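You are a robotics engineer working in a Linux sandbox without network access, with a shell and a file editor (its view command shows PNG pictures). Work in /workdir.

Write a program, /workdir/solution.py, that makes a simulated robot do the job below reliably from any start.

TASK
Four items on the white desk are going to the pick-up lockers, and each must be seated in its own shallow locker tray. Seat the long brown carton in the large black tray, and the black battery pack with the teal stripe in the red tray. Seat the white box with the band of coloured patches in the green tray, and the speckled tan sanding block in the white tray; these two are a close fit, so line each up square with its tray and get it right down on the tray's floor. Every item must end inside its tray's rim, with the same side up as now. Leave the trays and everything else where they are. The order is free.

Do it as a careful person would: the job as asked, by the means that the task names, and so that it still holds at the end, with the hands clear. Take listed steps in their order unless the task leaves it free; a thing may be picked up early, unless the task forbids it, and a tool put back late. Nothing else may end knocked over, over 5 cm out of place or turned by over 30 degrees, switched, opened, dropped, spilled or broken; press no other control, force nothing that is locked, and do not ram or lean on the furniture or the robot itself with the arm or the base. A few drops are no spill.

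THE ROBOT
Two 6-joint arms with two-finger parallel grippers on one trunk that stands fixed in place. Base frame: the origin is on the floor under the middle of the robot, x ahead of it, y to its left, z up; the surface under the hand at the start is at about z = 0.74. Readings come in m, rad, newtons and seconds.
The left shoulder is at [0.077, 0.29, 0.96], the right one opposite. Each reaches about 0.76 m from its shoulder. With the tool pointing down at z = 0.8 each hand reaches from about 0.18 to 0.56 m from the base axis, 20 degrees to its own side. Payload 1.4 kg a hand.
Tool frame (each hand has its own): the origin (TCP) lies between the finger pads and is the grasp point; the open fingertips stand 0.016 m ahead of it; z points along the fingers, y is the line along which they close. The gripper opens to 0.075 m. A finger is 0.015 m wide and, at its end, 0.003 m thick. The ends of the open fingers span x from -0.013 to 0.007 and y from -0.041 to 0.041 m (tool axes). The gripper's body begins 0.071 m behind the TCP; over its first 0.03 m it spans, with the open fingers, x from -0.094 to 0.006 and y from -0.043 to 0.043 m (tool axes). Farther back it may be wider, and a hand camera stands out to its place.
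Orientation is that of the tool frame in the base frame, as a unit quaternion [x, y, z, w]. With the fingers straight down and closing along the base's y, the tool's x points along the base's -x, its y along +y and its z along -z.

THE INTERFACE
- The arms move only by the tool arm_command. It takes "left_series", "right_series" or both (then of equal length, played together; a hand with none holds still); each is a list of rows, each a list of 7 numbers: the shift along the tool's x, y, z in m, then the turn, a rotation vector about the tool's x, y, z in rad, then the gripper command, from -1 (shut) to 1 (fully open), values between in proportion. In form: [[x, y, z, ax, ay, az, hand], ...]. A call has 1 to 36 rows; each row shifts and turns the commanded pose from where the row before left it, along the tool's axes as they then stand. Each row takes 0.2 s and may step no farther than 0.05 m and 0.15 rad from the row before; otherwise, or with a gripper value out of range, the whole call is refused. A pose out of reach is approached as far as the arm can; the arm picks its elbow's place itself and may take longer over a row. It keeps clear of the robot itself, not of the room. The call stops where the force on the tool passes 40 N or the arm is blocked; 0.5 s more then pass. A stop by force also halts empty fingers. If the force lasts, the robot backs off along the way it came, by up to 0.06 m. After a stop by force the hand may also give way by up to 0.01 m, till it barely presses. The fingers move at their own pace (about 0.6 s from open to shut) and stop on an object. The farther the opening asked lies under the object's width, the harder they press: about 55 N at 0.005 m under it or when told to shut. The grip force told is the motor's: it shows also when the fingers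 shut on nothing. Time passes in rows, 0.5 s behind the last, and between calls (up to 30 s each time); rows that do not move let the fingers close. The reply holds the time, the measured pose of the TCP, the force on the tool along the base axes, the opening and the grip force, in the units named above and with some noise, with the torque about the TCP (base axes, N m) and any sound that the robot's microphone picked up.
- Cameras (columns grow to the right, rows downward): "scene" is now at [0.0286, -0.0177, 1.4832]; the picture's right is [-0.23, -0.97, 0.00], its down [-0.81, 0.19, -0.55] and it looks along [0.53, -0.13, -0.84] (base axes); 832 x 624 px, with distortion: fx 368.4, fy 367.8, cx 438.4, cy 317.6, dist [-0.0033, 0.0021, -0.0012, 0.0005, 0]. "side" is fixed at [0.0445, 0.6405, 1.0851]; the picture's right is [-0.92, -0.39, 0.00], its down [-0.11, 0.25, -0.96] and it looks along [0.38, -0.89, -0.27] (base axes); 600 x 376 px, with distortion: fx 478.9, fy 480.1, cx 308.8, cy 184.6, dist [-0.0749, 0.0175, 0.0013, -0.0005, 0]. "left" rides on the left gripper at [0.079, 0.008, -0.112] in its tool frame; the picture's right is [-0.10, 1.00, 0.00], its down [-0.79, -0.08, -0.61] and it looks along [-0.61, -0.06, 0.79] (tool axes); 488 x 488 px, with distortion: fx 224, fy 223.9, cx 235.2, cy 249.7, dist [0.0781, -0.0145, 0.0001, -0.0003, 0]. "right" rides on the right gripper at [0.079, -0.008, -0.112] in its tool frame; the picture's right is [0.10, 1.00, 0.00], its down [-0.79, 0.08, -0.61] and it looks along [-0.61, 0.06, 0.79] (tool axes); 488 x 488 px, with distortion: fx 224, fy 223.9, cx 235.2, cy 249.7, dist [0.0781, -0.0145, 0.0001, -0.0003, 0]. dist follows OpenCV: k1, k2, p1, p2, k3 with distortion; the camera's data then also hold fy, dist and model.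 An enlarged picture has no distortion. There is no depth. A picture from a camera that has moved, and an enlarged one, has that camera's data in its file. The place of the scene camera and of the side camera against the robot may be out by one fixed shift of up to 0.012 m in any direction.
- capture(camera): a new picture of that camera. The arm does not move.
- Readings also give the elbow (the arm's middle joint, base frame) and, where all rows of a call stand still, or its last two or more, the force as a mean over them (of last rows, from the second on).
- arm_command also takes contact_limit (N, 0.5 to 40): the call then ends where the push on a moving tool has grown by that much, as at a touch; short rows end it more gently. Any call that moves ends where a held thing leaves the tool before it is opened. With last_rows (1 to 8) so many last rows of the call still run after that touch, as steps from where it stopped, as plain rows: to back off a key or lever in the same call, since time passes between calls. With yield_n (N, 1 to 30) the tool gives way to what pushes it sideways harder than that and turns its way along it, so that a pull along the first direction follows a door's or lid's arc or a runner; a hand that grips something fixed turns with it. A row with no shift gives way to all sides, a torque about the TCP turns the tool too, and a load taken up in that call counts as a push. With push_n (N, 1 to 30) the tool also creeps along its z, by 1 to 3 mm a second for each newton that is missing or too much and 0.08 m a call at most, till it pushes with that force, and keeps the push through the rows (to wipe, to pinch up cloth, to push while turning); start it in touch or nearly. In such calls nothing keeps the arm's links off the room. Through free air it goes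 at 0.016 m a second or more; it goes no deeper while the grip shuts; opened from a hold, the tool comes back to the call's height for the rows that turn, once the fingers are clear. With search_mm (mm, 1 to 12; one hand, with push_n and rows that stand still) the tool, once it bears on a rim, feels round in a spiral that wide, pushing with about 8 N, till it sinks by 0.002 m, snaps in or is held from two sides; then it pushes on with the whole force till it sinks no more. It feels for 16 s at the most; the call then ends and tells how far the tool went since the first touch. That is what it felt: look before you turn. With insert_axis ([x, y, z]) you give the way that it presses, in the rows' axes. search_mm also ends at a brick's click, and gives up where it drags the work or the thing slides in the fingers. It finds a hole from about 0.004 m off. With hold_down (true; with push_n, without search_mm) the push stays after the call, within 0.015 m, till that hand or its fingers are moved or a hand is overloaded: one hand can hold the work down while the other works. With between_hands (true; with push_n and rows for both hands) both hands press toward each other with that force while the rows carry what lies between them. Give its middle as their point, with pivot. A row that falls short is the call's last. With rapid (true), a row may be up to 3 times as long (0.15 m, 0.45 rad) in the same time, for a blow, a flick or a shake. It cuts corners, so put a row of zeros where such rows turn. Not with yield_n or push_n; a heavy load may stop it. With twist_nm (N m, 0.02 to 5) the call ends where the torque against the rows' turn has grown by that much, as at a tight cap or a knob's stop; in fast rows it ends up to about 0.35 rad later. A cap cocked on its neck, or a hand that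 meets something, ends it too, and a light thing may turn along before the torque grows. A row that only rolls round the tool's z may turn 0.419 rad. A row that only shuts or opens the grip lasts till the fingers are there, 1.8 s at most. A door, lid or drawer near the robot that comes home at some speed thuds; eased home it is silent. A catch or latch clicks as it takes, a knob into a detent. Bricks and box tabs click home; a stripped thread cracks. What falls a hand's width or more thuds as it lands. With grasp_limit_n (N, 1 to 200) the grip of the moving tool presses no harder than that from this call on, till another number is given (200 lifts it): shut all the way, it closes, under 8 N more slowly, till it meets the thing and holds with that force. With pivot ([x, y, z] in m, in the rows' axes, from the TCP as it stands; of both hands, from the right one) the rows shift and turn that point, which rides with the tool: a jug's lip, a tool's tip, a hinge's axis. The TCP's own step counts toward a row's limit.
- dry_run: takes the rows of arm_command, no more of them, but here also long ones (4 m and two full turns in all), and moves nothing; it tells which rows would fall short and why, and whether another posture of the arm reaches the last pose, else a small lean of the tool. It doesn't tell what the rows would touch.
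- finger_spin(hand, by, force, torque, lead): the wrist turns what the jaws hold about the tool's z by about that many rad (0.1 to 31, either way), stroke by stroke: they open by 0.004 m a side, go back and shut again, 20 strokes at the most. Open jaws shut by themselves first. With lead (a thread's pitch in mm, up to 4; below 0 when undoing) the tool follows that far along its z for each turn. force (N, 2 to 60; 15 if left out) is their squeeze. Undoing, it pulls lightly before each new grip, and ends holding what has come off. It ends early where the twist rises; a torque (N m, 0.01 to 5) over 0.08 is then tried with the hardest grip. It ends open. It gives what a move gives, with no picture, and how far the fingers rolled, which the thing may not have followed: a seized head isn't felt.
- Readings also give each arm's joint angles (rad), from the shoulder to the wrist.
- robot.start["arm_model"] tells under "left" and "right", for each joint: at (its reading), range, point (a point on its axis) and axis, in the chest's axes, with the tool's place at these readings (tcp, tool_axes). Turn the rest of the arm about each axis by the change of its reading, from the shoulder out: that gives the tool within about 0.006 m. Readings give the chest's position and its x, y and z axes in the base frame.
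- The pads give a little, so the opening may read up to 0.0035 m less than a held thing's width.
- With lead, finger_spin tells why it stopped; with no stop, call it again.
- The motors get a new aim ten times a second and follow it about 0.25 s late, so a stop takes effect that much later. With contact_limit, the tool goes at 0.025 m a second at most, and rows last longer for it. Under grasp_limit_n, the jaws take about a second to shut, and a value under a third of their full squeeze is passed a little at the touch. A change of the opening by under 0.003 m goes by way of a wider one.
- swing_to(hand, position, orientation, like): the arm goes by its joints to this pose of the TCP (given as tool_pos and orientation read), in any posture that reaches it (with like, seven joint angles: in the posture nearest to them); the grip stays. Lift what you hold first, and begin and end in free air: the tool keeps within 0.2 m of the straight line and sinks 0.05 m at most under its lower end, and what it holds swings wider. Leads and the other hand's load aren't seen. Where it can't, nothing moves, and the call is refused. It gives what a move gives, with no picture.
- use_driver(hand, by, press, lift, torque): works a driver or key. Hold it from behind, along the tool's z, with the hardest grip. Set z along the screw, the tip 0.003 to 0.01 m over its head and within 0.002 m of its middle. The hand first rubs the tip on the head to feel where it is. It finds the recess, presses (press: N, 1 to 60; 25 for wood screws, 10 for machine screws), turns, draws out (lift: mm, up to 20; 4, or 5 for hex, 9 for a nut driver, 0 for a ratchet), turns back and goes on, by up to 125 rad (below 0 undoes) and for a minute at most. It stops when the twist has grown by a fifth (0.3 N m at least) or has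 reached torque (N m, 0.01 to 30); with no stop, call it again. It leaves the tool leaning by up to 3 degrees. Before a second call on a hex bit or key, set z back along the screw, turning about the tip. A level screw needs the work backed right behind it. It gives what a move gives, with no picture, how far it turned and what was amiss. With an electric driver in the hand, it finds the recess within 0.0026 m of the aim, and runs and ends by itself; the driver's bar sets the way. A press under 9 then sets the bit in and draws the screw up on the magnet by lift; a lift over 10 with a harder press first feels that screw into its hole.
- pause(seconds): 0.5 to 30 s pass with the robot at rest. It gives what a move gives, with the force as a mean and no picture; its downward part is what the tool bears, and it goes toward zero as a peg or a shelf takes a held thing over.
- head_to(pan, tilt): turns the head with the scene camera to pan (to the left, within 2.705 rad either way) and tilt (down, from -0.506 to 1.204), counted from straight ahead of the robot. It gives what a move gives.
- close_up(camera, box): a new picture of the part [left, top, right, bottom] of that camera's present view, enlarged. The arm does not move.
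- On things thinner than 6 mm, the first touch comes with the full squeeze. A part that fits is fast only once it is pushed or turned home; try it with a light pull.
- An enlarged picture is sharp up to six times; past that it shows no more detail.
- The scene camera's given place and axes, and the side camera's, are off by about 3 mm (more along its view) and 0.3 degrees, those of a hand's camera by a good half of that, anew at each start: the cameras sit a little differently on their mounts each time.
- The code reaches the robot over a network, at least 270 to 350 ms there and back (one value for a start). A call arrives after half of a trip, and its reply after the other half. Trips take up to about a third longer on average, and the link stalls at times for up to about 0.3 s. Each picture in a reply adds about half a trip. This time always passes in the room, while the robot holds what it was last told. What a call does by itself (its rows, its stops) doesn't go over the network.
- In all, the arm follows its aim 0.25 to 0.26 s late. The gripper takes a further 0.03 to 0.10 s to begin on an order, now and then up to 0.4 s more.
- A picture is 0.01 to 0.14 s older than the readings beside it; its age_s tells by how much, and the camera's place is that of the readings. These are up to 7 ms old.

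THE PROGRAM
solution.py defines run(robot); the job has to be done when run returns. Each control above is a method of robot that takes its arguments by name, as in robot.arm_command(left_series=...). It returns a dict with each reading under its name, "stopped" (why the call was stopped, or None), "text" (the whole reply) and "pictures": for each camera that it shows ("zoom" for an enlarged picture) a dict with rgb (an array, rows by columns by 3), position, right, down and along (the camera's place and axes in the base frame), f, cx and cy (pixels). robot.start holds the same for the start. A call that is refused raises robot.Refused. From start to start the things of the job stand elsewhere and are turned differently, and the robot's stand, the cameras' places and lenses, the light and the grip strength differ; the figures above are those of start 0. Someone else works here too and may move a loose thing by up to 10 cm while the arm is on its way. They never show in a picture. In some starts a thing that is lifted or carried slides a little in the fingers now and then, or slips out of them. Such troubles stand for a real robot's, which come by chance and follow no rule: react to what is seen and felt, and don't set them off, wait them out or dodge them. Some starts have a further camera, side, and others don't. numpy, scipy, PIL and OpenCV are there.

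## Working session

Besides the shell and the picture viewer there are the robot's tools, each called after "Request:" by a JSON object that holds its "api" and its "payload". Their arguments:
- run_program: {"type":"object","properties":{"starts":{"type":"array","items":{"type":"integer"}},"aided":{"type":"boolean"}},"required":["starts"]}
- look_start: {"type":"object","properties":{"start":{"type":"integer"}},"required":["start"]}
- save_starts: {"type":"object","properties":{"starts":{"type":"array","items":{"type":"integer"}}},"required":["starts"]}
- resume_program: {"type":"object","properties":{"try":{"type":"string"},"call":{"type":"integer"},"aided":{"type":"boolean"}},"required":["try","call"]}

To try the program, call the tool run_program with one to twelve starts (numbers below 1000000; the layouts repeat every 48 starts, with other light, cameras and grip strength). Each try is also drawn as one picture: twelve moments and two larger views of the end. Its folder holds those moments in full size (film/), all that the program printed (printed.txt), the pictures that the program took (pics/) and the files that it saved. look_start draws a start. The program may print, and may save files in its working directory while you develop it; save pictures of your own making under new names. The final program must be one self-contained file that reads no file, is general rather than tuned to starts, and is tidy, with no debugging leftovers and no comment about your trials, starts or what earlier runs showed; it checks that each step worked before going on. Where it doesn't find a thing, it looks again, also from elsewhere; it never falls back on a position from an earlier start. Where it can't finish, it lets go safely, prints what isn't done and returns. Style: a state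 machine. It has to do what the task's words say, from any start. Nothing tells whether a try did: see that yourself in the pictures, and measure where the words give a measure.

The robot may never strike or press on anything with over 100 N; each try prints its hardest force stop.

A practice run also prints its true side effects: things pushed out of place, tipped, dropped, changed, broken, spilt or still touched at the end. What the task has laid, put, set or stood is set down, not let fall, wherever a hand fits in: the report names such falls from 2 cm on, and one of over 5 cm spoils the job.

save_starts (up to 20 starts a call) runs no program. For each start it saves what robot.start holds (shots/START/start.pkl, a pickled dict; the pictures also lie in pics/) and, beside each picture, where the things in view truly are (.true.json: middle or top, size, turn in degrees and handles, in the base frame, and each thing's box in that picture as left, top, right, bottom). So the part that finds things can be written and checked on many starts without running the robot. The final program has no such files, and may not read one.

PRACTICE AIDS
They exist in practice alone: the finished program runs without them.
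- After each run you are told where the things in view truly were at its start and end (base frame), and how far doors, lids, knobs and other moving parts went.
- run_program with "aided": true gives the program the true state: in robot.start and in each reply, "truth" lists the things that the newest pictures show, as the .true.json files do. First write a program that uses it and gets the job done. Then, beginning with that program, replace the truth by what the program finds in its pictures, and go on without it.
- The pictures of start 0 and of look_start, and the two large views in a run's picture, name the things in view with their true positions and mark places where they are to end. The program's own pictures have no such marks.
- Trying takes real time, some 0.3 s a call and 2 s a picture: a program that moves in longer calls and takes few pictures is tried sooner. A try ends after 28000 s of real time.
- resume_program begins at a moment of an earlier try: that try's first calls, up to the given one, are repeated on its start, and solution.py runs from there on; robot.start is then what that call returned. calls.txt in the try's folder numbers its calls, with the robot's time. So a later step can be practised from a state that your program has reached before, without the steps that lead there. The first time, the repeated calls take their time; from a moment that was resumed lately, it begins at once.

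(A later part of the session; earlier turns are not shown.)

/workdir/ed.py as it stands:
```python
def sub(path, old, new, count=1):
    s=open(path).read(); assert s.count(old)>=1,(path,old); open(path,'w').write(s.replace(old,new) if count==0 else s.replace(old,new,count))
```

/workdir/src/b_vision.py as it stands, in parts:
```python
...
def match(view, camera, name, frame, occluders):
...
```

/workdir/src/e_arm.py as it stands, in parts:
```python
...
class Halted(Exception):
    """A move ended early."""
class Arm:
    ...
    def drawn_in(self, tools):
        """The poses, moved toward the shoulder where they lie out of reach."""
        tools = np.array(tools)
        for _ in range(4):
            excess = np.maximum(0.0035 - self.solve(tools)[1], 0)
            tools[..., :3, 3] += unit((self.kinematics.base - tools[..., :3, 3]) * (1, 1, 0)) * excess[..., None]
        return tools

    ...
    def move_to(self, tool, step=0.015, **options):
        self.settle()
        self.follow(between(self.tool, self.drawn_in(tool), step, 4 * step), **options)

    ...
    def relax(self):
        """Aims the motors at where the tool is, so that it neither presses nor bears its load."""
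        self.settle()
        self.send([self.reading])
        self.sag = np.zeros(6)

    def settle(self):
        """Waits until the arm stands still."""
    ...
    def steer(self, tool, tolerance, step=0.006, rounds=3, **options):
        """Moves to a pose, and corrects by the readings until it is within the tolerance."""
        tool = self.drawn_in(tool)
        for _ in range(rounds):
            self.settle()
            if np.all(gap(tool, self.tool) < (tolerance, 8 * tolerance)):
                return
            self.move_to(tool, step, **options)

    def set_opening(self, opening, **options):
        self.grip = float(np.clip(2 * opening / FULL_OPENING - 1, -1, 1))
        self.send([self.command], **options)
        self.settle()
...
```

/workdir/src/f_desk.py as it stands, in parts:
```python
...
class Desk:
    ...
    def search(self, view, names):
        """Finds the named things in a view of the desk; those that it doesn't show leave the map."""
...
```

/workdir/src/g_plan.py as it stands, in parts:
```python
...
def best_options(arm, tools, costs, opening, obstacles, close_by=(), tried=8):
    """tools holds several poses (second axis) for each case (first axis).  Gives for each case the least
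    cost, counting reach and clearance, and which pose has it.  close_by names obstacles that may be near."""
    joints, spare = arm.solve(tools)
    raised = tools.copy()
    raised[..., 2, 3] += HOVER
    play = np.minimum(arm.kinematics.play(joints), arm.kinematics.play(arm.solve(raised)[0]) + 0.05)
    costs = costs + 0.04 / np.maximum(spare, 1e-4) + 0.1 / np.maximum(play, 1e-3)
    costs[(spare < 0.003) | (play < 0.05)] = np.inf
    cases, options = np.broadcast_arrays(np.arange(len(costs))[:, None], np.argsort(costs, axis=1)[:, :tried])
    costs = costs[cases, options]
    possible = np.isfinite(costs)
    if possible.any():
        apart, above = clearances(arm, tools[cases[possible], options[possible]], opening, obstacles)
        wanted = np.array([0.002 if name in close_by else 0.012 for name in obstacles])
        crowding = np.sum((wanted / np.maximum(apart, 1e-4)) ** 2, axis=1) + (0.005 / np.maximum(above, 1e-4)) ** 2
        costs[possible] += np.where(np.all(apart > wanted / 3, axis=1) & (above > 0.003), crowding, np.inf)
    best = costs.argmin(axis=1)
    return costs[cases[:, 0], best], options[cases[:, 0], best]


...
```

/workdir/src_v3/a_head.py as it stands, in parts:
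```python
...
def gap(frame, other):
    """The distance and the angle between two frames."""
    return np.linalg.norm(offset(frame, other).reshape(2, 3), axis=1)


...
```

```bash
cd /workdir && cat src/h_job.py src/z_dev.py
```

```text
# ---------------------------------------------------------------- the job

def squared(hold):
    """The tool's pose in an item's frame once the closing fingers have centred and squared the item."""
    across = hold[:3, 1]
    turn = np.cross(across, (0, np.sign(across[1]), 0))
    return pose(hold[:3, 3] * (1, 0, 1), rot(unit(turn) * np.arcsin(np.linalg.norm(turn))) @ hold[:3, :3])


def tipped(name, frame, degrees):
    """An item's pose with its near end raised about the far lower edge."""
    edge = pose((SHAPES[name].size[0] / 2, 0, 0))
    return frame @ edge @ turned(pitch=degrees) @ inverse(edge)


class Job:
    """The state machine.  Each state returns the next one, or None at the end."""
    ORDER = ("white box", "sanding block", "carton", "battery")
    HEAD_VIEWS = ((0.0, 1.02), (0.12, 1.12), (-0.15, 0.95))
    DESK_OUTLINE = ((0.19, -0.38, DESK_Z), (0.19, 0.28, DESK_Z), (0.8, 0.0, DESK_Z + 0.05))
    BUMP = 20         # newtons at which a move near a thing ends
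    STRIDE = 0.04     # how far an item is carried between two looks
    MOST_TRIES = 8
    MOST_STATES = 900

    def __init__(self, robot):
        self.robot = robot
        self.arms = [Arm(robot, side) for side in ("left", "right")]
        self.desk = Desk()
        self.seated, self.relayed, self.hard_to_see = set(), set(), set()
        self.tries = Counter()
        self.head = None
        self.move = None
        self.hold = None          # the tool's pose in the frame of the item that it grips
        self.origin = None        # where that item was picked up
        self.goal = None          # where it is to stand, in the frame of self.base or of the map
        self.base = None
        self.path = None          # the tool's poses on the rest of the way there
        self.planned_hold = None
        self.halts = 0

    def run(self):
        state = self.survey
        for _ in range(self.MOST_STATES):
            try:
                state = state()
            except (Halted, self.robot.Refused):
                state = self.recover
            if state is None:
                break
        self.finish()

    # ------------------------------------------------------------ seeing

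    def head_view(self, angles):
        if angles != self.head:
            self.robot.head_to(pan=angles[0], tilt=angles[1])
            whole = View(self.robot.capture(camera="scene")["pictures"]["scene"])
            pixels = np.clip(whole.project(self.DESK_OUTLINE), 0, whole.rgb.shape[1::-1])
            self.head, self.head_box = angles, [int(value) for value in (*pixels.min(axis=0), *pixels.max(axis=0))]
        return View(self.robot.close_up(camera="scene", box=self.head_box)["pictures"]["zoom"])

    def unseen(self):
        return [name for name in SHAPES if name not in self.desk.things]

    def look(self, arm, focus=None):
        """Updates the arm's error, the hold and the map from a hand picture.  Returns the names of the things
        that are not where the map has them.  focus is a thing that is sought anew near its place."""
        view, desk, held = arm.picture(), self.desk, {}
        if self.hold is not None:
            held[self.move.name] = self.item_in_hand(view)
            self.hold = inverse(held[self.move.name])
            hide(view, [corners_of(self.move.name, held[self.move.name])], 0.006)
        hide_fingers(view, arm.opening)
        way = (0.3, 1.0) if arm.last_seen is None else gap(arm.reading, arm.last_seen)
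        deviation = spread(min(0.008, 0.0015 + 0.025 * way[0]), min(2.5, 0.4 + 5 * way[0] + way[1]))
        sighting = desk.locate_hand(view, arm.tool, deviation, held)
        arm.located, fits = sighting.quality > 0.33, sighting.fits
        if arm.located:
            arm.error, arm.last_seen = offset(sighting.tool, arm.reading), arm.reading
            desk.things.update(sighting.things)
        desk.things.update({name: arm.tool @ frame for name, frame in held.items()})
        if focus in fits:
            frame, fit = settle_on_edges(view, arm.tool, focus, desk.things[focus], desk.freedom(focus, 0.005, 3),
                                         without(desk.things, focus))
            if fit.edges > max(0.45, fits[focus].edges + 0.04) and fit.count > 12:
                desk.things[focus], fits[focus] = frame, fit
        return {name for name, fit in fits.items() if fit.count > (8 if name == focus else 25)
                and fit.score < 0.7 * Desk.LEAST_SCORE[name]} - self.hard_to_see

    def item_in_hand(self, view):
        """The gripped item's pose in the tool's axes; it may have slid or turned between the fingers."""
        name, to_tool = self.move.name, inverse(self.move.arm.tool)
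        others = {other: to_tool @ frame for other, frame in without(self.desk.things, name).items()}
        best, to_beat = inverse(self.hold), 0.35
        for slide, swivel, skew in ((0.001, 0.7, 0.7), (0.004, 3, 1.5), (0.01, 9, 3)):
            deviation = spread((slide, 0.001, slide), (skew, swivel, skew))
            frame, fit = settle_on_edges(view, pose(), name, inverse(self.hold), deviation, others)
            if fit.edges > to_beat:
                best, to_beat = frame, fit.edges + 0.06
        return best

    def hand_view(self, arm):
        view = arm.picture()
        hide_fingers(view, arm.opening)
        return view

    def destination(self):
        return self.goal if self.base is None else self.desk.things[self.base] @ self.goal

    def still_held(self):
        return abs(self.move.arm.opening - SHAPES[self.move.name].size[1]) < 0.007

    def lose_item(self):
        """The item has left the hand, and only a survey can tell where it lies."""
        self.hold = None
        del self.desk.things[self.move.name]

    # ------------------------------------------------------------ states

    def survey(self):
        """Maps the desk from the head camera, with the arms out of its view."""
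        for arm in self.arms:
            arm.park()
        before, sought = dict(self.desk.things), list(SHAPES)
        for angles in self.HEAD_VIEWS:
            view = self.head_view(angles)
            if self.desk.corner is None:
                self.desk.corner = find_desk_corner(view)
            if self.desk.corner is not None:
                self.desk.search(view, sought)
                sought = self.unseen()
            if not sought:
                break
        unmoved = {name for name, frame in self.desk.things.items()
                   if name in before and np.all(gap(frame, before[name]) < (0.012, 0.12))}
        self.seated = {name for name in self.seated if {name, TRAY_OF[name]} <= unmoved}
        self.hard_to_see &= unmoved
        if self.desk.corner is None:
            return None
        return self.search_by_hand if sought and self.tries["search"] < 3 else self.choose

    def search_by_hand(self):
        """Looks for what the head camera doesn't show, with each hand's camera from above the desk."""
        self.tries["search"] += 1
        for arm, across in zip(self.arms, (0.13, 0.33)):
            place = np.r_[self.desk.corner + (0.2, -across), DESK_Z + 0.14]
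            path = Planner(self.desk, self.ORDER[0]).approach(arm, shifted(turned(pitch=-20) @ STRAIGHT_DOWN, place))
            if path and self.unseen():
                arm.follow(path)
                self.look(arm)
                self.desk.search(self.hand_view(arm), self.unseen())
                arm.park()
        return self.choose

    def choose(self):
        for name in sorted(self.ORDER, key=lambda item: self.tries[item] // 3):
            known = name in self.desk.things and TRAY_OF[name] in self.desk.things
            if known and name not in self.seated and self.tries[name] < self.MOST_TRIES:
                self.move = Planner(self.desk, name).best_move(self.arms, self.arms, name not in self.relayed)
                if self.move is not None:
                    self.tries[name] += 1
                    self.halts = 0
                    return self.approach
        return None

    def doubt(self, names):
        """Has the head camera check on things; those that it finds unmoved are merely hard to see by hand."""
        self.hard_to_see |= names
        return self.withdraw

    def approach(self):
        """Hovers over the item, finds it with the hand's camera and plans anew for the arm's true pose."""
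        name, arm = self.move.name, self.move.arm
        planner = Planner(self.desk, name)
        arm.follow(planner.approach(arm, self.desk.things[name] @ self.move.pick))
        missing = self.look(arm, name)
        for _ in range(2):
            if not arm.located:
                arm.move_to(shifted(arm.tool, (-0.02, 0, 0.02)))
                missing = self.look(arm, name)
        if missing:
            return self.doubt(missing)
        if self.desk.is_seated(name):
            self.seated.add(name)
            return self.withdraw
        move = planner.best_move([arm], self.arms, name not in self.relayed)
        if move is None:
            return self.withdraw
        self.move = move
        hover = arm.drawn_in(shifted(self.desk.things[name] @ move.pick, UP * HOVER))
        path = arm.joint_path(arm.solve(arm.tool)[0], arm.solve(hover)[0])
        if not path_is_free(arm, path, FULL_OPENING, self.desk.obstacles(), 0.01):
            arm.park()
            path = planner.approach(arm, self.desk.things[name] @ move.pick)
        arm.follow(path)
        return self.descend

    def descend(self):
        """Goes down round the item, with a look just over its top and one between the fingers."""
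        name, arm, pick = self.move.name, self.move.arm, self.move.pick
        tips = apply(pick, hand_spheres(FULL_OPENING)[:, :3])[:, 2].min()
        for height in (SHAPES[name].size[2] - tips + 0.014, 0.0):
            arm.steer(shifted(self.desk.things[name] @ pick, UP * height), 0.004, rounds=2, contact_limit=self.BUMP)
            if name in self.look(arm, name):
                return self.doubt({name})
            arm.steer(shifted(self.desk.things[name] @ pick, UP * height), 0.002, contact_limit=self.BUMP)
        return self.grasp

    def grasp(self):
        name, arm = self.move.name, self.move.arm
        item = self.desk.things[name]
        if item[:3, 0] @ arm.tool[:3, 0] > 0:
            item = item @ END_FOR_END
        hold = squared(inverse(item) @ arm.tool)
        arm.set_opening(0.0, grasp_limit_n=SQUEEZE[name])
        if not self.still_held():
            return self.withdraw
        self.hold, self.origin = hold, item
        return self.lift

    def lift(self):
        self.move.arm.rise(0.022)
        self.look(self.move.arm)
        self.base, self.goal = (TRAY_OF[self.move.name], None) if self.move.spot is None else (None, self.move.spot)
        return self.route if self.still_held() else self.recover

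    def route(self):
        """Plans a low way to above where the item is to stand, and brings the item to its beginning."""
        name, arm = self.move.name, self.move.arm
        planner = Planner(self.desk, name)
        for goal in self.goals(planner):
            path = planner.carry(arm, self.hold, arm.tool @ inverse(self.hold), goal)
            if path:
                if self.base is not None:
                    self.goal = inverse(self.desk.things[self.base]) @ goal
                self.path, self.planned_hold = path[1:], self.hold
                arm.steer(path[0], 0.004, 0.01, 2)
                return self.carry
        return self.set_down_here if self.goal is self.origin else self.put_back

    def carry(self):
        """Takes the item one stride on, then looks whether it has slid in the fingers."""
        arm, corners = self.move.arm, corners_of(self.move.name, inverse(self.planned_hold))
        ways = np.linalg.norm(apply_each(np.array(self.path), corners) - apply(arm.tool, corners), axis=2).max(axis=1)
        count = max(1, int(np.sum(np.maximum.accumulate(ways) < self.STRIDE)))
        arm.follow(arm.drawn_in(self.path[:count]))
        del self.path[:count]
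        if not self.path:
            return self.align
        self.look(arm)
        if not self.still_held():
            return self.recover
        sunk = apply(arm.tool, corners)[:, 2].min() - corners_of(self.move.name, arm.tool @ inverse(self.hold))[:, 2].min()
        return self.route if sunk > 0.006 else self.carry

    def goals(self, planner):
        """Where the item may be set down with the present hold, the best first."""
        if self.base is None:
            return [self.goal]
        options = [planner.seatings(self.move.arm, self.hold[None], slice(flip, None, 2), 60) for flip in (0, 1)]
        return [items[0] for costs, items in sorted(options, key=lambda option: option[0][0]) if np.isfinite(costs[0])]

    def align(self):
        """Lines the item up just over the rim, by pictures that show both."""
        name, arm = self.move.name, self.move.arm
        height = 0.011 + (0.0 if self.base is None else SHAPES[self.base].size[2])
        for attempt in range(4):
            missing = self.look(arm, self.base)
            if not self.still_held():
                return self.recover
            if self.base in missing:
                return self.seek_tray
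            if self.base is not None:
                same_way = [goal for goal in self.goals(Planner(self.desk, name))
                            if goal[:3, 0] @ self.destination()[:3, 0] > 0]
                if same_way:
                    self.goal = inverse(self.desk.things[self.base]) @ same_way[0]
            tool = arm.drawn_in(with_clear_underside(name, self.destination(), height) @ self.hold)
            if np.all(gap(tool, arm.tool) < (0.003, 0.025)):
                break
            arm.steer(tool, 0.0015)
        snug = self.base is not None and SHAPES[self.base].size[0] - SHAPES[name].size[0] < 0.014
        return self.tuck_in if snug else self.lower

    def seek_tray(self):
        """The tray is not where it was.  Looks for it from the hand, then from the head."""
        tray, known = self.base, self.desk.things[self.base]
        self.hard_to_see.add(tray)
        for view in (self.hand_view(self.move.arm), self.head_view(self.HEAD_VIEWS[0])):
            self.desk.search(view, [tray])
            if tray in self.desk.things:
                if gap(self.desk.things[tray], known)[0] > 0.01:
                    self.hard_to_see.remove(tray)
                return self.route
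        self.desk.things[tray] = known
        return self.put_back

    def tuck_in(self):
        """For an item nearly as long as its tray: its far end goes in first and is brought up to the
        far wall, so that all the play is left for the near end."""
        name, arm = self.move.name, self.move.arm
        play = (SHAPES[self.base].size[0] - SHAPES[name].size[0]) / 2 - TRAY_WALL

        def slanted(from_wall, height):
            return tipped(name, self.destination() @ pose((play - from_wall, 0, height)), 7)

        arm.steer(slanted(0.007, 0.018) @ self.hold, 0.002, rounds=2)
        arm.steer(slanted(0.007, 0.005) @ self.hold, 0.002, rounds=2, contact_limit=self.BUMP)
        self.look(arm)
        for _ in range(3):
            arm.steer(slanted(0.0005, 0.005) @ self.hold, 0.001, rounds=2, contact_limit=self.BUMP)
            self.look(arm)
            along, across, up = (inverse(slanted(0.0005, 0.005)) @ self.desk.things[name])[:3, 3]
            if along > -0.0012 and abs(across) < 0.003 and up < 0.004:
                break
        self.goal = self.goal @ pose((play - 0.0012, 0, 0))
        return self.lower

    def lower(self):
        """Sets the item down, and lets go only once a picture shows that it is down."""
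        name, arm = self.move.name, self.move.arm
        for press in (0.001, 0.003, 0.005):
            arm.move_to(shifted(self.destination(), -UP * press) @ self.hold, 0.004, contact_limit=self.BUMP)
            self.look(arm)
            if not self.still_held():
                return self.recover
            excess = (corners_of(name, self.desk.things[name]) - corners_of(name, self.destination()))[:4, 2]
            if excess.min() < 0.003 and excess.max() < 0.0065:
                return self.release
        self.halts += 1
        if self.halts > 2 or self.base is None:
            return self.release
        arm.rise(0.025)
        return self.align

    def release(self):
        name, arm = self.move.name, self.move.arm
        arm.relax()
        arm.open_to(release_opening(name))
        self.hold = None
        if self.base is None and self.goal is self.move.spot:
            self.relayed.add(name)
        frame = self.desk.things[name]
        self.desk.things[name] = flat_pose(*frame[:2, 3], yaw_of(frame), DESK_Z + TRAY_FLOOR * (self.base is not None))
        arm.rise(HOVER)
        return self.inspect

    def inspect(self):
        name, arm = self.move.name, self.move.arm
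        arm.set_opening(FULL_OPENING)
        if name not in self.look(arm, name) and self.desk.is_seated(name):
            self.seated.add(name)
            self.hard_to_see.clear()
        return self.survey

    def put_back(self):
        """Returns the item to where it stood, so that the desk can be surveyed anew."""
        self.base, self.goal = None, self.origin
        return self.route

    def set_down_here(self):
        """The last resort: lowers the item until something bears it, and lets go."""
        name, arm = self.move.name, self.move.arm
        drop = corners_of(name, arm.tool @ inverse(self.hold))[:, 2].min() - DESK_Z
        try:
            arm.move_to(shifted(arm.tool, -UP * drop), 0.004, contact_limit=12)
        except Halted:
            pass
        arm.relax()
        arm.open_to(release_opening(name))
        self.lose_item()
        return self.withdraw

    def withdraw(self):
        arm = self.move.arm
        arm.open_to(FULL_OPENING)
        arm.rise(max(0.01, DESK_Z + 0.035 + HOVER - arm.tool[2, 3]))
        arm.set_opening(FULL_OPENING)
        return self.survey

    def recover(self):
        """After a move that ended early, or a lost item."""
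        self.halts += 1
        if self.move is None:
            return self.survey if self.halts < 6 else None
        self.move.arm.settle()
        if self.hold is not None and self.still_held():
            return self.put_back if self.halts < 3 else self.set_down_here
        if self.hold is not None:
            self.lose_item()
        return self.withdraw if self.halts < 8 else None

    def finish(self):
        try:
            if self.hold is not None:
                self.set_down_here()
                self.withdraw()
            for arm in self.arms:
                arm.park()
        except (Halted, self.robot.Refused) as reason:
            print(f"The arms could not be parked: {reason}")
        for name in self.ORDER:
            if name not in self.seated:
                print(f"Not done: the {name} is not seated in the {TRAY_OF[name]}.")
        if len(self.seated) == len(self.ORDER):
            print("All four items are seated.")


def run(robot):
    Job(robot).run()


# ---- development hooks (not part of the final program)
import pickle, time, traceback
np.set_printoptions(precision=1, suppress=True, linewidth=200)
NAMES={'small carton':'carton','battery pack':'battery','box of colour swatches':'white box','sanding block':'sanding block','scrap tray':'black tray','reject tray':'red tray','pass tray':'green tray','bearing tray':'white tray'}
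_OUT=open('out.txt','w'); _LOG=[]; _S={'t':0,'calls':0,'truth':None,'pic':None}
def _P(*a): print(*a,file=_OUT); _OUT.flush()
def _fmt(e): return f'{e[:3]*1000}mm {np.degrees(e[3:])}d'
class _Spy:
    def __init__(s,r): s._r=r; s.start=r.start; s.Refused=r.Refused
    def __getattr__(s,n):
        f=getattr(s._r,n)
        def g(**k):
            try: r=f(**k)
            except s._r.Refused as e: _P('   REFUSED',n,e); raise
            _S['calls']+=1; _S['t']=r.get('t',_S['t'])
            if r.get('stopped'): _P('   STOPPED',_S['calls'],r['stopped'],r['text'][:300])
            for key in r:
                if 'reach' in key or 'short' in key or 'sound' in key or 'heard' in key: _P('   KEY',_S['calls'],key,r[key])
            if n=='close_up': _S['pic']=r['pictures']['zoom']; _S['truth']=r.get('truth')
            return r
        return g
def _state(name):
    f=getattr(Job,name)
    def g(self):
        if name!='carry': _P(f'[{_S["calls"]} t={_S["t"]:.0f}] {name}',self.move.name if self.move and name not in('survey','choose') else '')
        t0=time.process_time(); r=f(self); m=self.move
        if name in('choose','approach') and m is not None and r is not None and r.__name__ in('approach','descend'):
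            z=m.hold[:3,2]; sk=np.degrees(min(gap(m.pick,m.hold)[1],gap(END_FOR_END@m.pick,m.hold)[1]))
            _P(f'   plan {m.name} {m.arm.side} lean {np.degrees(np.arctan2(z[0],-z[2])):.0f} along {m.hold[0,3]*1000:.0f} z {m.hold[2,3]*1000:.0f} skew {sk:.0f} spare {m.arm.solve(self.desk.things[m.name]@m.pick)[1]*1000:.0f} cost {m.cost:.1f}','' if m.spot is None else f'relay {m.spot[:2,3]*1000}')
        if name=='grasp': _P('   width',m.arm.opening,m.arm.reply[m.arm.side+'_grip_force'])
        if name=='survey': _P('   seated',sorted(self.seated),'unseen',self.unseen(),'hard',self.hard_to_see)
        return r
    g.__name__=name; setattr(Job,name,g)
for _n in 'survey search_by_hand choose approach descend grasp lift route carry align seek_tray tuck_in lower release inspect put_back set_down_here withdraw recover'.split(): _state(_n)
_locate=Desk.locate_hand
def _locate_spy(self,view,expected,deviation,held):
    r=_locate(self,view,expected,deviation,held); _S['fits']=r.fits; _S['q']=r.quality; return r
Desk.locate_hand=_locate_spy
_look=Job.look
def _look_spy(self,arm,focus=None):
    before=dict(things=dict(self.desk.things),error=arm.error.copy(),hold=self.hold,last_seen=arm.last_seen,hard=set(self.hard_to_see))
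    r=_look(self,arm,focus); n=self.move.name if self.move else None
    _LOG.append(dict(kind='look',call=_S['calls'],side=arm.side,pic=_S['pic'],truth=_S['truth'],before=before,things=dict(self.desk.things),error=arm.error.copy(),hold=self.hold,name=n,focus=focus,mount=arm.mount,opening=arm.opening,corner=self.desk.corner,reading=arm.reading))
    s=f'   look#{len(_LOG)-1} q={_S["q"]:.2f} err {_fmt(arm.error)} '+' '.join(f'{k[:2]}{k[-2:]}:{f.score:.2f}/{f.count:.0f}' for k,f in _S['fits'].items() if f.count>8)
    if r: s+=f' MISSING {r}'
    _P(s)
    s=f'      lag {offset(arm.command,arm.reading)[:3]*1000} F {arm.reply[arm.side+"_wrist_force"]} w {arm.opening}'
    if self.hold is not None: s+=f' hold {self.hold[:3,3]*1000} d {_fmt(offset(self.hold,before["hold"]))}'
    if n in self.desk.things and TRAY_OF[n] in self.desk.things:
        loc=inverse(self.desk.things[TRAY_OF[n]])@self.desk.things[n]
        if np.linalg.norm(loc[:2,3])<0.04:
            s+=f' | in tray {loc[:3,3]*1000} yaw {np.degrees(fold(yaw_of(loc))):.1f} h {(corners_of(n,loc)[:4,2]-TRAY_FLOOR)*1000}'
            T={NAMES.get(t['name']):t for t in _S['truth'] or [] if 'centre' in t}
            if n in T and TRAY_OF[n] in T:
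                tr=self.desk.things[TRAY_OF[n]]; c=np.array(T[n]['centre'])-T[TRAY_OF[n]]['centre']; c[2]=T[n]['centre'][2]-DESK_Z
                mine=apply(loc,UP*SHAPES[n].size[2]/2); s+=f' true-mine {(tr[:3,:3].T@c-mine)*1000}'
    _P(s); return r
Job.look=_look_spy
_search=Desk.search
def _search_spy(self,view,names):
    before=dict(self.things); _search(self,view,names)
    _LOG.append(dict(kind='search',call=_S['calls'],pic=_S['pic'],truth=_S['truth'],before=before,things=dict(self.things),corner=self.corner,names=list(names),camera=view.camera,mount=view.mount))
    _P(f'   search#{len(_LOG)-1}',' '.join(f'{k[:2]}{k[-2:]}:{match(view,view.camera,k,f,self.things).score:.2f}'+(f'(MOVED {gap(f,before[k])[0]*1000:.0f})' if k in before and gap(f,before[k])[0]>0.008 else '') for k,f in self.things.items()))
Desk.search=_search_spy
_follow=Arm.follow
def _follow_spy(self,path,**o):
    self.settle(); a=self.tool; K=self.kinematics; q0=K.solve(self.reading)[0]; c0=K.solve(self.command)[0]; _follow(self,path,**o); self.settle(); e=offset(self.tool,path[-1])
    _MOVES.append(dict(side=self.side,q0=q0,c0=c0,q1=K.solve(self.reading)[0],c1=K.solve(self.command)[0],path=self.solve(path)[0],held=self.grip<0,t=_S['t'],F=self.reply[self.side+"_wrist_force"]))
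    if VERBOSE: _P(f'        mv {len(path)} {offset(path[-1],a)[:3]*1000} miss {_fmt(e)} sag {np.degrees(self.sag)} F {self.reply[self.side+"_wrist_force"]}')
Arm.follow=_follow_spy
VERBOSE=True; _MOVES=[]
def run(robot):
    try: Job(_Spy(robot)).run()
    except Exception: _P(traceback.format_exc()); print(traceback.format_exc()[-900:])
    finally:
        _P('END calls',_S['calls'],'t',_S['t'],'cpu',time.process_time()); pickle.dump(_LOG,open('log.pkl','wb')); pickle.dump(_MOVES,open('moves.pkl','wb'))
```

```bash
cd /workdir && cat p1.py && time python p1.py 2>&1 | tail -50
```

```text
from dev import *
import sys
class R: pass
for s in range(20):
    r=R(); r.start=pickle.load(open(f'shots/{s}/start.pkl','rb')); arms=[Arm(r,h) for h in('left','right')]
    T=shot_truth(s); d=Desk(); d.things=dict(T)
    nominal={0:(0,0),1:(.05,.05),2:(.05,.05),3:(.05,.1),4:(.05,0),5:(.1,0),6:(0,0),7:(.05,0),8:(.05,0),9:(.05,.05),10:(.05,0),11:(.1,.05),12:(.05,.05),13:(0,.05),14:(.05,.05),15:(0,0),16:(.05,.05),17:(.05,0),18:(0,0),19:(.05,0)}[s]
    d.corner=np.array([.242,.151])+nominal
    o=f'{s:2d} '; t0=time.time()
    for n in('white box','sanding block','carton','battery'):
        o+=n[-5:]+':'
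        for leg in range(3):
            P=Planner(d,n); m=P.best_move(arms,arms,relay=leg==0)
            if m is None: o+=' NONE'; break
            z=m.hold[:3,2]; sk=np.degrees(min(gap(m.pick,m.hold)[1],gap(END_FOR_END@m.pick,m.hold)[1]))
            o+=f' {m.arm.side[0]}{np.degrees(np.arctan2(z[0],-z[2])):.0f}/{m.hold[0,3]*1000:.0f}/s{sk:.0f}/r{m.arm.solve(d.things[n]@m.pick)[1]*1000:.0f} c{m.cost:.0f}'
            if m.spot is None: d.things[n]=P.seatings(m.arm,m.hold[None])[1][0]; d.things[n]=flat_pose(*d.things[n][:2,3],yaw_of(d.things[n]),.744); break
            d.things[n]=m.spot; o+=' >'
        o+=' | '
    print(o,f'{time.time()-t0:.0f}s',flush=True)
 0 e box: r20/0/s0/r68 c3 | block: l15/0/s0/r67 c2 | arton: r10/0/s0/r144 c3 | ttery: r50/-15/s0/r27 c5 |  4s
 1 e box: l30/-9/s0/r55 c3 | block: l15/0/s0/r71 c2 | arton: r35/-15/s0/r219 c3 | ttery: l55/-15/s7/r24 c9 |  3s
 2 e box: l40/-19/s7/r32 c6 | block: l25/-10/s0/r49 c3 | arton: r15/0/s0/r118 c3 | ttery: r55/-30/s0/r16 c8 |  3s
 3 e box: l30/-19/s0/r130 c3 | block: l25/0/s0/r70 c3 | arton: r25/0/s0/r143 c2 | ttery: l55/-23/s0/r45 c7 |  4s
 4 e box: r25/0/s0/r46 c3 | block: l30/-10/s0/r49 c3 | arton: r15/0/s0/r164 c2 | ttery: l55/-23/s0/r61 c9 |  4s
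 5 e box: l45/-9/s0/r41 c5 | block: l40/-10/s0/r37 c4 | arton: r15/0/s0/r158 c2 | ttery: r55/-30/s16/r14 c16 |  3s
 6 e box: r15/-9/s0/r59 c5 | block: l5/0/s0/r56 c4 | arton: r10/0/s0/r165 c2 | ttery: r50/-8/s0/r27 c5 |  4s
 7 e box: r25/0/s0/r57 c5 | block: l55/-10/s7/r27 c9 | arton: r10/0/s0/r119 c3 | ttery: r45/-30/s20/r15 c21 |  4s
 8 e box: r35/-9/s0/r34 c4 | block: l20/0/s0/r69 c2 | arton: r35/-15/s0/r170 c3 | ttery: l50/-8/s0/r54 c15 > r40/-8/s0/r134 c3 |  5s
 9 e box: l25/9/s0/r50 c4 | block: l20/0/s0/r53 c3 | arton: r15/0/s0/r136 c2 | ttery: r55/-23/s0/r10 c12 |  4s
10 e box: r30/-9/s0/r49 c3 | block: l20/10/s7/r23 c6 | arton: r10/0/s0/r150 c3 | ttery: l50/-23/s0/r27 c17 > r30/-8/s0/r102 c3 |  5s
11 e box: l30/-19/s0/r62 c4 | block: l30/-10/s0/r50 c3 | arton: r15/0/s0/r77 c4 | ttery: l55/-23/s7/r21 c24 > r40/8/s0/r164 c9 |  4s
12 e box: l20/0/s0/r65 c4 | block: l20/0/s0/r88 c2 | arton: r15/0/s0/r108 c2 | ttery: l50/30/s10/r17 c24 > r45/-8/s0/r113 c4 |  5s
13 e box: l15/0/s0/r58 c3 | block: l20/0/s0/r67 c3 | arton: r5/0/s0/r151 c4 | ttery: r40/-8/s0/r30 c4 |  4s
14 e box: l25/0/s0/r78 c2 | block: l30/-10/s0/r51 c4 | arton: r15/0/s0/r165 c4 | ttery: l55/-30/s0/r77 c8 |  3s
15 e box: r15/0/s0/r51 c3 | block: l15/0/s0/r104 c2 | arton: r30/0/s0/r231 c5 | ttery: r45/-8/s7/r20 c11 |  4s
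16 e box: l30/-9/s0/r95 c5 | block: l10/0/s0/r62 c3 | arton: r10/0/s0/r125 c4 | ttery: l55/-23/s7/r18 c20 > r45/-8/s0/r99 c4 |  4s
17 e box: l30/-9/s0/r64 c3 | block: l20/0/s0/r69 c2 | arton: r10/0/s0/r140 c2 | ttery: l55/-30/s0/r90 c18 |  4s
18 e box: r5/0/s0/r34 c3 | block: l15/0/s0/r83 c2 | arton: r25/-15/s0/r241 c4 | ttery: r50/-15/s16/r18 c12 |  5s
19 e box: r20/0/s0/r55 c2 | block: l-15/0/s10/r9 c12 | arton: r0/15/s0/r127 c3 | ttery: r55/-15/s10/r19 c18 > r30/-8/s0/r83 c3 |  5s
real	1m21.460s
user	1m19.879s
sys	0m1.554s
```

```bash
cd /workdir && cat st.py && python - <<'E'
import glob,re,numpy as np,collections
D=collections.defaultdict(list)
for f in sorted(glob.glob('runs/01[12]_start*/out.txt')):
    st=None
    for l in open(f):
        m=re.match(r'\[\d+ t=\d+\] (\w+)',l)
        if m: st=m.group(1)
        m=re.search(r'mv \d+ \[(.*?)\] miss \[(.*?)\]mm',l)
        if m:
            v=np.array([float(x) for x in m.group(2).split()]); D[st].append((np.linalg.norm(v),f.split('/')[1]))
for k,v in D.items():
    a=np.array([x[0] for x in v]); print(k,len(a),np.percentile(a,[50,90,99]).round(1),sorted(v,reverse=True)[:5])
E
```

```text
import sys,glob,re
for d in sorted(glob.glob(f'/workdir/runs/{sys.argv[1]}*/out.txt'),key=lambda p:int(re.search(r'start(\d+)',p).group(1))):
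    o=[];L=open(d).read().split('\n')
    for l in L:
        m=re.match(r'\[(\d+) t=(\d+)\] (\w+)',l)
        if m:
            s=m.group(3)
            if s in('seek_tray','put_back','set_down_here','withdraw','recover','search_by_hand'): o.append(f'{s.upper()}@{m.group(1)}')
            if s=='align' and last=='lower': o.append(f'REALIGN@{m.group(1)}')
            last=s
        elif l.startswith('   plan') and last=='approach':
            w=l.split(); i=w.index('lean'); o.append(f'{w[i-2][-5:]}:{w[i-1][0]}{w[i+1]}/s{w[i+7]}/r{w[i+9]}/c{float(w[i+11]):.0f}'+('>' if 'relay' in l else ''))
        elif 'MISSING' in l: o.append(re.search(r'look#\d+',l).group(0)+l[l.index('MISSING')+7:])
        elif re.search('STOPPED|REFUSED|KEY|Traceback',l): o.append('!'+l.strip()[:90])
        elif 'MOVED' in l: o+=re.findall(r'\w+:[\d.]+\(MOVED \d+\)',l)
        elif l.startswith('END'): o.append(l[:30])
    q=[float(x) for x in re.findall(r' q=([\d.]+)','\n'.join(L))]
    print(d.split('/')[-2],' '.join(o),f'qmin {min(q):.2f}' if q else '')
survey 127 [ 3.   6.1 11.5] [(np.float64(16.962605931872613), '011_start7'), (np.float64(11.696580696938742), '011_start11'), (np.float64(10.859558002055147), '011_start19'), (np.float64(10.600471687618434), '011_start19'), (np.float64(8.271033792700885), '012_start9')]
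approach 196 [ 3.8  8.3 31.1] [(np.float64(34.241933356631606), '011_start19'), (np.float64(32.39382657235789), '011_start19'), (np.float64(31.03626910567699), '011_start19'), (np.float64(28.45874206636688), '011_start19'), (np.float64(25.963628405906597), '011_start11')]
descend 438 [ 2.5  6.6 26.4] [(np.float64(43.01092884372529), '011_start7'), (np.float64(41.101946425929754), '011_start7'), (np.float64(31.2488399784696), '012_start1'), (np.float64(27.7593227583095), '012_start1'), (np.float64(26.51301567155272), '012_start1')]
lift 120 [ 7.2 19.6 21.3] [(np.float64(21.687092935661063), '011_start16'), (np.float64(21.354156504062622), '012_start16'), (np.float64(20.854256160314133), '011_start8'), (np.float64(20.83170660315664), '011_start16'), (np.float64(20.63225629929989), '012_start6')]
carry 154 [ 3.   8.3 22.9] [(np.float64(38.80451004715818), '012_start19'), (np.float64(27.128767019531132), '011_start19'), (np.float64(19.167941986556617), '012_start19'), (np.float64(17.53567791675018), '012_start16'), (np.float64(14.497930886854165), '012_start1')]
align 229 [ 2.4 11.1 16. ] [(np.float64(26.045537045720522), '011_start19'), (np.float64(22.41539649437413), '011_start19'), (np.float64(16.256075787224912), '011_start19'), (np.float64(15.28201557386983), '012_start2'), (np.float64(14.904361777681055), '011_start19')]
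lower 88 [ 2.3 15.1 23.4] [(np.float64(25.239255139563845), '011_start19'), (np.float64(23.120986138138658), '011_start19'), (np.float64(22.75455998256174), '011_start19'), (np.float64(19.05806915718379), '012_start4'), (np.float64(18.886238376129853), '011_start19')]
release 71 [ 2.1  4.8 18. ] [(np.float64(31.814147796224244), '012_start9'), (np.float64(12.100000000000001), '012_start9'), (np.float64(9.062008607367353), '011_start7'), (np.float64(8.737276463521114), '012_start4'), (np.float64(8.373171442171717), '011_start19')]
tuck_in 76 [ 1.8 20.7 37.1] [(np.float64(37.24258315423354), '011_start19'), (np.float64(37.00878274139802), '011_start19'), (np.float64(36.55940371504984), '011_start19'), (np.float64(35.819687324151786), '011_start19'), (np.float64(24.97258496832076), '011_start19')]
withdraw 38 [ 4.6 12.9 19.1] [(np.float64(19.279522815671555), '011_start19'), (np.float64(18.800265955565628), '011_start19'), (np.float64(16.69760461862719), '011_start7'), (np.float64(14.23938200906205), '011_start11'), (np.float64(12.370933675353692), '011_start11')]
search_by_hand 36 [ 4.4  7.3 11.1] [(np.float64(11.201785571952357), '012_start1'), (np.float64(10.883933112620639), '011_start19'), (np.float64(10.772186407596184), '011_start19'), (np.float64(7.84729252672538), '012_start1'), (np.float64(6.706713054842886), '012_start1')]
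put_back 14 [ 3.2 16.  29.5] [(np.float64(31.231234365615457), '011_start19'), (np.float64(17.56359872008012), '011_start19'), (np.float64(12.493198149393134), '011_start19'), (np.float64(9.31396800509858), '011_start19'), (np.float64(6.830080526611674), '011_start19')]
set_down_here 1 [1.8 1.8 1.8] [(np.float64(1.7549928774784245), '012_start1')]
```

```bash
cd /workdir && python - <<'E'
import glob,re,numpy as np,collections
for f in sorted(glob.glob('runs/01[12]_start*/out.txt')):
    st=None
    for l in open(f):
        m=re.match(r'\[\d+ t=\d+\] (\w+) ?(.*)',l)
        if m: st=m.group(1); nm=m.group(2)
        m=re.search(r'mv \d+ \[(.*?)\] miss \[(.*?)\]mm',l)
        if m and st in('descend','lower','tuck_in','align'):
            v=np.array([float(x) for x in m.group(2).split()])
            if np.linalg.norm(v)>11 and '011_start19' not in f: print(f.split('/')[1],st,nm,l.strip()[:170])
E
```

```text
011_start7 descend battery mv 9 [ -1.4   0.6 -51.6] miss [18.8  6.7 38.1]mm [ 1.8 -5.9  0.8]d sag [ 0.1  0.2  0.  -0.3 -0.1  0.1] F [0.4, 0.2, 6.6]
011_start7 descend battery mv 8 [-18.8  -6.7 -38.1] miss [18.6  9.5 35.4]mm [ 2.7 -6.   1.1]d sag [ 0.1  2.2  1.5  1.8 -1.4  0.1] F [1.1, -0.8, 10.1]
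011_start7 descend battery mv 9 [  1.5   0.5 -49.5] miss [ -6.4  -1.4 -13.3]mm [-0.5  2.3 -0.1]d sag [ 0.   3.2 -5.7  4.2 -0.1  0. ] F [-4.9, -0.7, 2.7]
011_start7 descend battery mv 3 [ 6.4  1.4 13.3] miss [ -5.1  -1.2 -12.4]mm [ 0.3  1.6 -0.2]d sag [ 0.   2.8 -4.   2.   0.2  0.1] F [5.8, -0.6, -0.3]
012_start1 lower carton mv 8 [  0.8  -2.  -28.5] miss [ 5.3  2.9 14. ]mm [ 0.6 -1.7  0.2]d sag [ 0.1 -0.4 -0.6 -0.5 -0.1 -0.1] F [-4.1, 0.3, 2.4]
012_start1 descend battery mv 8 [ -0.2   0.2 -45.2] miss [ 2.4 -1.9 26.1]mm [-0.5 -0.6 -0.4]d sag [-0.4 -0.7  1.1 -0.9 -0.1 -0.3] F [-8.8, 5.0, 8.2]
012_start1 descend battery mv 5 [ -2.4   1.9 -26.1] miss [ 7.7 -5.4 29.8]mm [-1.6 -2.5 -0.7]d sag [-0.4  2.   1.2 -3.  -0.1 -0.3] F [-5.9, 1.8, 13.4]
012_start1 descend battery mv 8 [ -0.5  -0.1 -43.3] miss [ 4.3 -3.5 27.2]mm [-0.9 -1.3 -0.5]d sag [ 0.  -0.1  1.9 -1.4 -0.3 -0.2] F [-3.3, 1.0, 8.8]
012_start1 descend battery mv 5 [ -4.3   3.5 -27.2] miss [ 3.9 -4.7 25.8]mm [-0.9 -1.3 -1. ]d sag [ 0.   2.5  2.  -2.5 -0.2 -0.2] F [-6.2, 3.0, 15.5]
012_start1 descend battery mv 8 [  0.    0.5 -43.6] miss [ 4.4 -2.1 24.5]mm [-0.3 -0.5 -0.3]d sag [-0.1  0.4 -0.2  0.8 -0.3 -0.2] F [-6.2, 3.0, 6.8]
012_start1 descend battery mv 5 [ -4.4   2.1 -24.5] miss [ 3.7 -4.2 23.8]mm [-0.6 -0.7 -0.8]d sag [-0.1  1.9  1.4 -2.4 -0.3 -0.2] F [0.9, -0.8, 14.1]
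012_start1 descend battery mv 5 [ -3.7   4.2 -23.8] miss [ 4.1 -3.5 23.4]mm [-0.7 -0.9 -1.1]d sag [-0.1  3.7  2.7 -4.4  0.4 -0.6] F [-2.7, 1.1, 20.0]
012_start19 descend battery mv 1 [-2.5  1.  -3.5] miss [ -5.   -0.6 -11.6]mm [-0.5  0.9  0.2]d sag [ 0.1  0.5  1.  -0.6 -0.3  0. ] F [3.6, 1.2, -1.0]
012_start2 align battery mv 2 [ 1.7  0.8 -7.3] miss [ 3.7  0.9 14.8]mm [ 0.8 -1.7 -0.3]d sag [ 0.2 -1.8 -1.1 -3.4 -1.   0.2] F [-5.8, -4.5, -0.3]
012_start4 align white box mv 3 [ -2.8  -4.4 -14.6] miss [7.3 2.1 9.2]mm [ 0.4 -1.7 -0.2]d sag [ 0.1 -1.1  0.2 -0.4 -0.5  0.3] F [1.5, 1.0, 3.1]
012_start4 lower white box mv 6 [  5.8   3.9 -19.5] miss [ 9.1  2.2 16.6]mm [-0.3 -3.5  0. ]d sag [ 0.3  1.6  1.   1.2  0.5 -0.1] F [-3.0, -0.6, 14.2]
012_start4 descend sanding block mv 7 [  1.5   2.3 -40.5] miss [ 5.1  0.  11.9]mm [-0.4 -1.   0.2]d sag [ 0.5 -1.1 -0.3 -0.2 -0.  -0.2] F [0.1, 0.1, 1.6]
012_start9 descend white box mv 1 [-4.   0.7  1.2] miss [ -4.1   2.4 -10.7]mm [0.5 1.2 0.3]d sag [ 0.3  1.1  0.2 -0.1 -0.2  0. ] F [3.8, -1.5, -0.4]
012_start9 descend battery mv 9 [ -0.9  -1.4 -49.6] miss [ 2.6  2.6 12.9]mm [ 0.4 -0.9 -0.1]d sag [ 0.1 -0.8 -0.   0.3 -0.1 -0.3] F [-0.7, -0.7, 0.7]
012_start9 align battery mv 3 [-0.4 -4.6 -9. ] miss [-3.4 10.2  4. ]mm [ 0.1 -0.2  0.8]d sag [-0.1 -2.4 -0.  -3.7  0.5  0. ] F [5.0, 3.1, -4.7]
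012_start9 align battery mv 2 [  3.4 -10.2  -4. ] miss [-3.6 10.   3.1]mm [ 0.2 -0.3  0.9]d sag [-1.1 -2.4 -0.1 -3.7  0.6  0. ] F [-3.5, 3.3, -2.5]
012_start9 align battery mv 3 [  3.9 -11.6  -4.6] miss [-0.5  9.9  7. ]mm [-0.2 -0.3  0.9]d sag [-2.9 -0.8 -2.1 -2.6  0.6 -0.1] F [-5.8, 6.9, 1.3]
012_start9 align battery mv 3 [ 0.5 -9.9 -7. ] miss [3.  9.4 9.5]mm [ 0.2 -1.4  0.7]d sag [-3.8 -0.4 -1.4 -3.5  0.6 -0.1] F [-5.1, 7.6, 0.8]
012_start9 align battery mv 3 [-3.  -9.4 -9.5] miss [1.7 8.  7.7]mm [ 0.1 -0.9  0.7]d sag [-4.6  0.1 -0.9 -3.5  0.6 -0.1] F [-8.0, 9.0, 2.7]
012_start9 align battery mv 3 [ -1.8 -10.8  -8.7] miss [-0.5 10.9  5.8]mm [-0.  -0.6  1. ]d sag [-5.3  0.5 -0.3 -3.5  0.6 -0.1] F [-3.0, 10.4, 3.3]
012_start9 align battery mv 3 [  0.5 -10.9  -5.8] miss [-0.4 11.5  5.8]mm [ 0.2 -0.9  1.4]d sag [-5.7  0.9 -0.1 -3.7  0.6 -0.1] F [-8.4, 11.5, 3.9]
012_start9 align battery mv 3 [  0.4 -11.5  -5.8] miss [-0.3 10.3  5.4]mm [-0.  -1.   0.9]d sag [-5.7  1.4 -0.1 -3.7  0.5 -0.1] F [-5.4, 11.2, 4.8]
012_start9 align battery mv 3 [  0.4 -12.   -6. ] miss [-4.2 12.6  1.2]mm [0.1 0.1 1.2]d sag [-5.7  1.9 -0.1 -3.   0.5 -0. ] F [-6.3, 11.5, 5.4]
012_start9 align battery mv 3 [  4.2 -12.6  -1.2] miss [-3.9 12.4  1.1]mm [-0. -0.  1.]d sag [-5.7  2.3 -0.1 -3.   0.5 -0. ] F [-11.5, 11.3, 6.7]
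012_start9 align battery mv 3 [  3.9 -12.4  -1.1] miss [-2.6 12.7  2. ]mm [ 0.1 -0.1  1.2]d sag [-5.7  2.7 -0.6 -3.   0.5 -0. ] F [-13.9, 10.3, 6.1]
012_start9 lower battery mv 8 [  2.6 -12.7 -26. ] miss [ 0.3 11.7  9.5]mm [ 0.2 -0.7  1.4]d sag [-5.7  2.9 -0.6 -3.   0.5 -0.1] F [-14.4, 10.3, 10.5]
```

```bash
cd /workdir && cp -r src src_v4 && python - <<'E'
from ed import sub
sub('src/e_arm.py','''        """Moves to a pose, and corrects by the readings until it is within the tolerance."""
        tool = self.drawn_in(tool)
        for _ in range(rounds):
            self.settle()
            if np.all(gap(tool, self.tool) < (tolerance, 8 * tolerance)):
                return
            self.move_to(tool, step, **options)
''','''        """Moves to a pose, and corrects by the readings until it is within the tolerance."""
        tool = self.drawn_in(tool)
        for _ in range(rounds):
            self.settle()
            if np.all(gap(tool, self.tool) < (tolerance, 8 * tolerance)):
                return
            self.move_to(tool, step, **options)
            if "contact_limit" in options and self.tool[2, 3] > tool[2, 3] + 0.021:
                self.relax()
                raise Halted("the hand rests on something")
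''')
sub('src/g_plan.py','wanted = np.array([0.002 if name in close_by','wanted = np.array([0.0035 if name in close_by')
E
./build.sh && time python p1.py 2>&1 | cut -c1-220
```

```text
1746 solution.py
 0 e box: r20/0/s0/r68 c3 | block: l15/0/s0/r67 c3 | arton: r10/0/s0/r144 c3 | ttery: r50/-15/s0/r27 c5 |  4s
 1 e box: l30/-9/s0/r55 c3 | block: l15/0/s0/r71 c3 | arton: r35/-15/s0/r219 c3 | ttery: l55/-15/s7/r24 c9 |  4s
 2 e box: l40/-19/s7/r32 c6 | block: l25/-10/s0/r49 c3 | arton: r15/0/s0/r118 c4 | ttery: r55/-30/s0/r16 c9 |  3s
 3 e box: l30/-19/s0/r130 c4 | block: l25/0/s0/r70 c3 | arton: r25/0/s0/r143 c2 | ttery: l55/-23/s0/r45 c7 |  4s
 4 e box: r25/0/s0/r46 c3 | block: l30/-10/s0/r49 c3 | arton: r15/0/s0/r164 c2 | ttery: l55/-23/s0/r61 c9 |  4s
 5 e box: l45/-9/s0/r41 c5 | block: l40/-10/s0/r37 c5 | arton: r15/0/s0/r158 c2 | ttery: r55/-30/s10/r6 c17 |  3s
 6 e box: r15/-9/s0/r59 c5 | block: l5/0/s0/r56 c4 | arton: r10/0/s0/r165 c2 | ttery: r50/-8/s0/r27 c5 |  4s
 7 e box: r25/0/s0/r57 c5 | block: l55/-10/s7/r27 c9 | arton: r10/0/s0/r119 c3 | ttery: r45/-30/s20/r15 c24 |  4s
 8 e box: r35/-9/s0/r34 c4 | block: l20/0/s0/r69 c3 | arton: r35/-15/s0/r170 c3 | ttery: l50/-8/s0/r54 c16 > r40/-8/s0/r134 c3 |  5s
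 9 e box: l25/9/s0/r50 c4 | block: l20/0/s0/r53 c3 | arton: r15/0/s0/r136 c2 | ttery: r55/-23/s0/r10 c12 |  4s
10 e box: r30/-9/s0/r49 c3 | block: l20/10/s7/r23 c6 | arton: r10/0/s0/r150 c3 | ttery: l50/-23/s0/r27 c17 > r30/-8/s0/r102 c3 |  4s
11 e box: l30/-19/s0/r62 c4 | block: l30/-10/s0/r50 c4 | arton: r15/0/s0/r77 c4 | ttery: l55/-23/s7/r21 c24 > r40/8/s0/r164 c9 |  4s
12 e box: l20/0/s0/r65 c4 | block: l20/0/s0/r88 c3 | arton: r15/0/s0/r108 c3 | ttery: l50/30/s10/r17 c24 > r45/-8/s0/r113 c4 |  5s
13 e box: l15/0/s0/r58 c3 | block: l20/0/s0/r67 c3 | arton: r5/0/s0/r151 c4 | ttery: r40/-8/s0/r30 c4 |  3s
14 e box: l25/0/s0/r78 c2 | block: l30/-10/s0/r51 c4 | arton: r15/0/s0/r165 c4 | ttery: l55/-30/s0/r77 c8 |  3s
15 e box: r15/0/s0/r51 c3 | block: l15/0/s0/r104 c2 | arton: r30/0/s0/r231 c5 | ttery: r45/-8/s7/r20 c11 |  5s
16 e box: l30/-9/s0/r95 c5 | block: l10/0/s0/r62 c3 | arton: r10/0/s0/r125 c4 | ttery: l55/-23/s7/r18 c20 > r45/-8/s0/r99 c5 |  5s
17 e box: l30/-9/s0/r64 c3 | block: l20/0/s0/r69 c2 | arton: r10/0/s0/r140 c2 | ttery: l55/-30/s0/r90 c18 |  4s
18 e box: r5/0/s0/r34 c3 | block: l15/0/s0/r83 c3 | arton: r25/-15/s0/r241 c4 | ttery: r50/-15/s16/r18 c12 |  5s
19 e box: r20/0/s0/r55 c3 | block: l-15/0/s10/r9 c13 | arton: r0/15/s0/r127 c3 | ttery: l55/-30/s0/r18 c19 > r30/-8/s0/r69 c3 |  5s
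real	1m23.096s
user	1m21.553s
sys	0m1.675s
```

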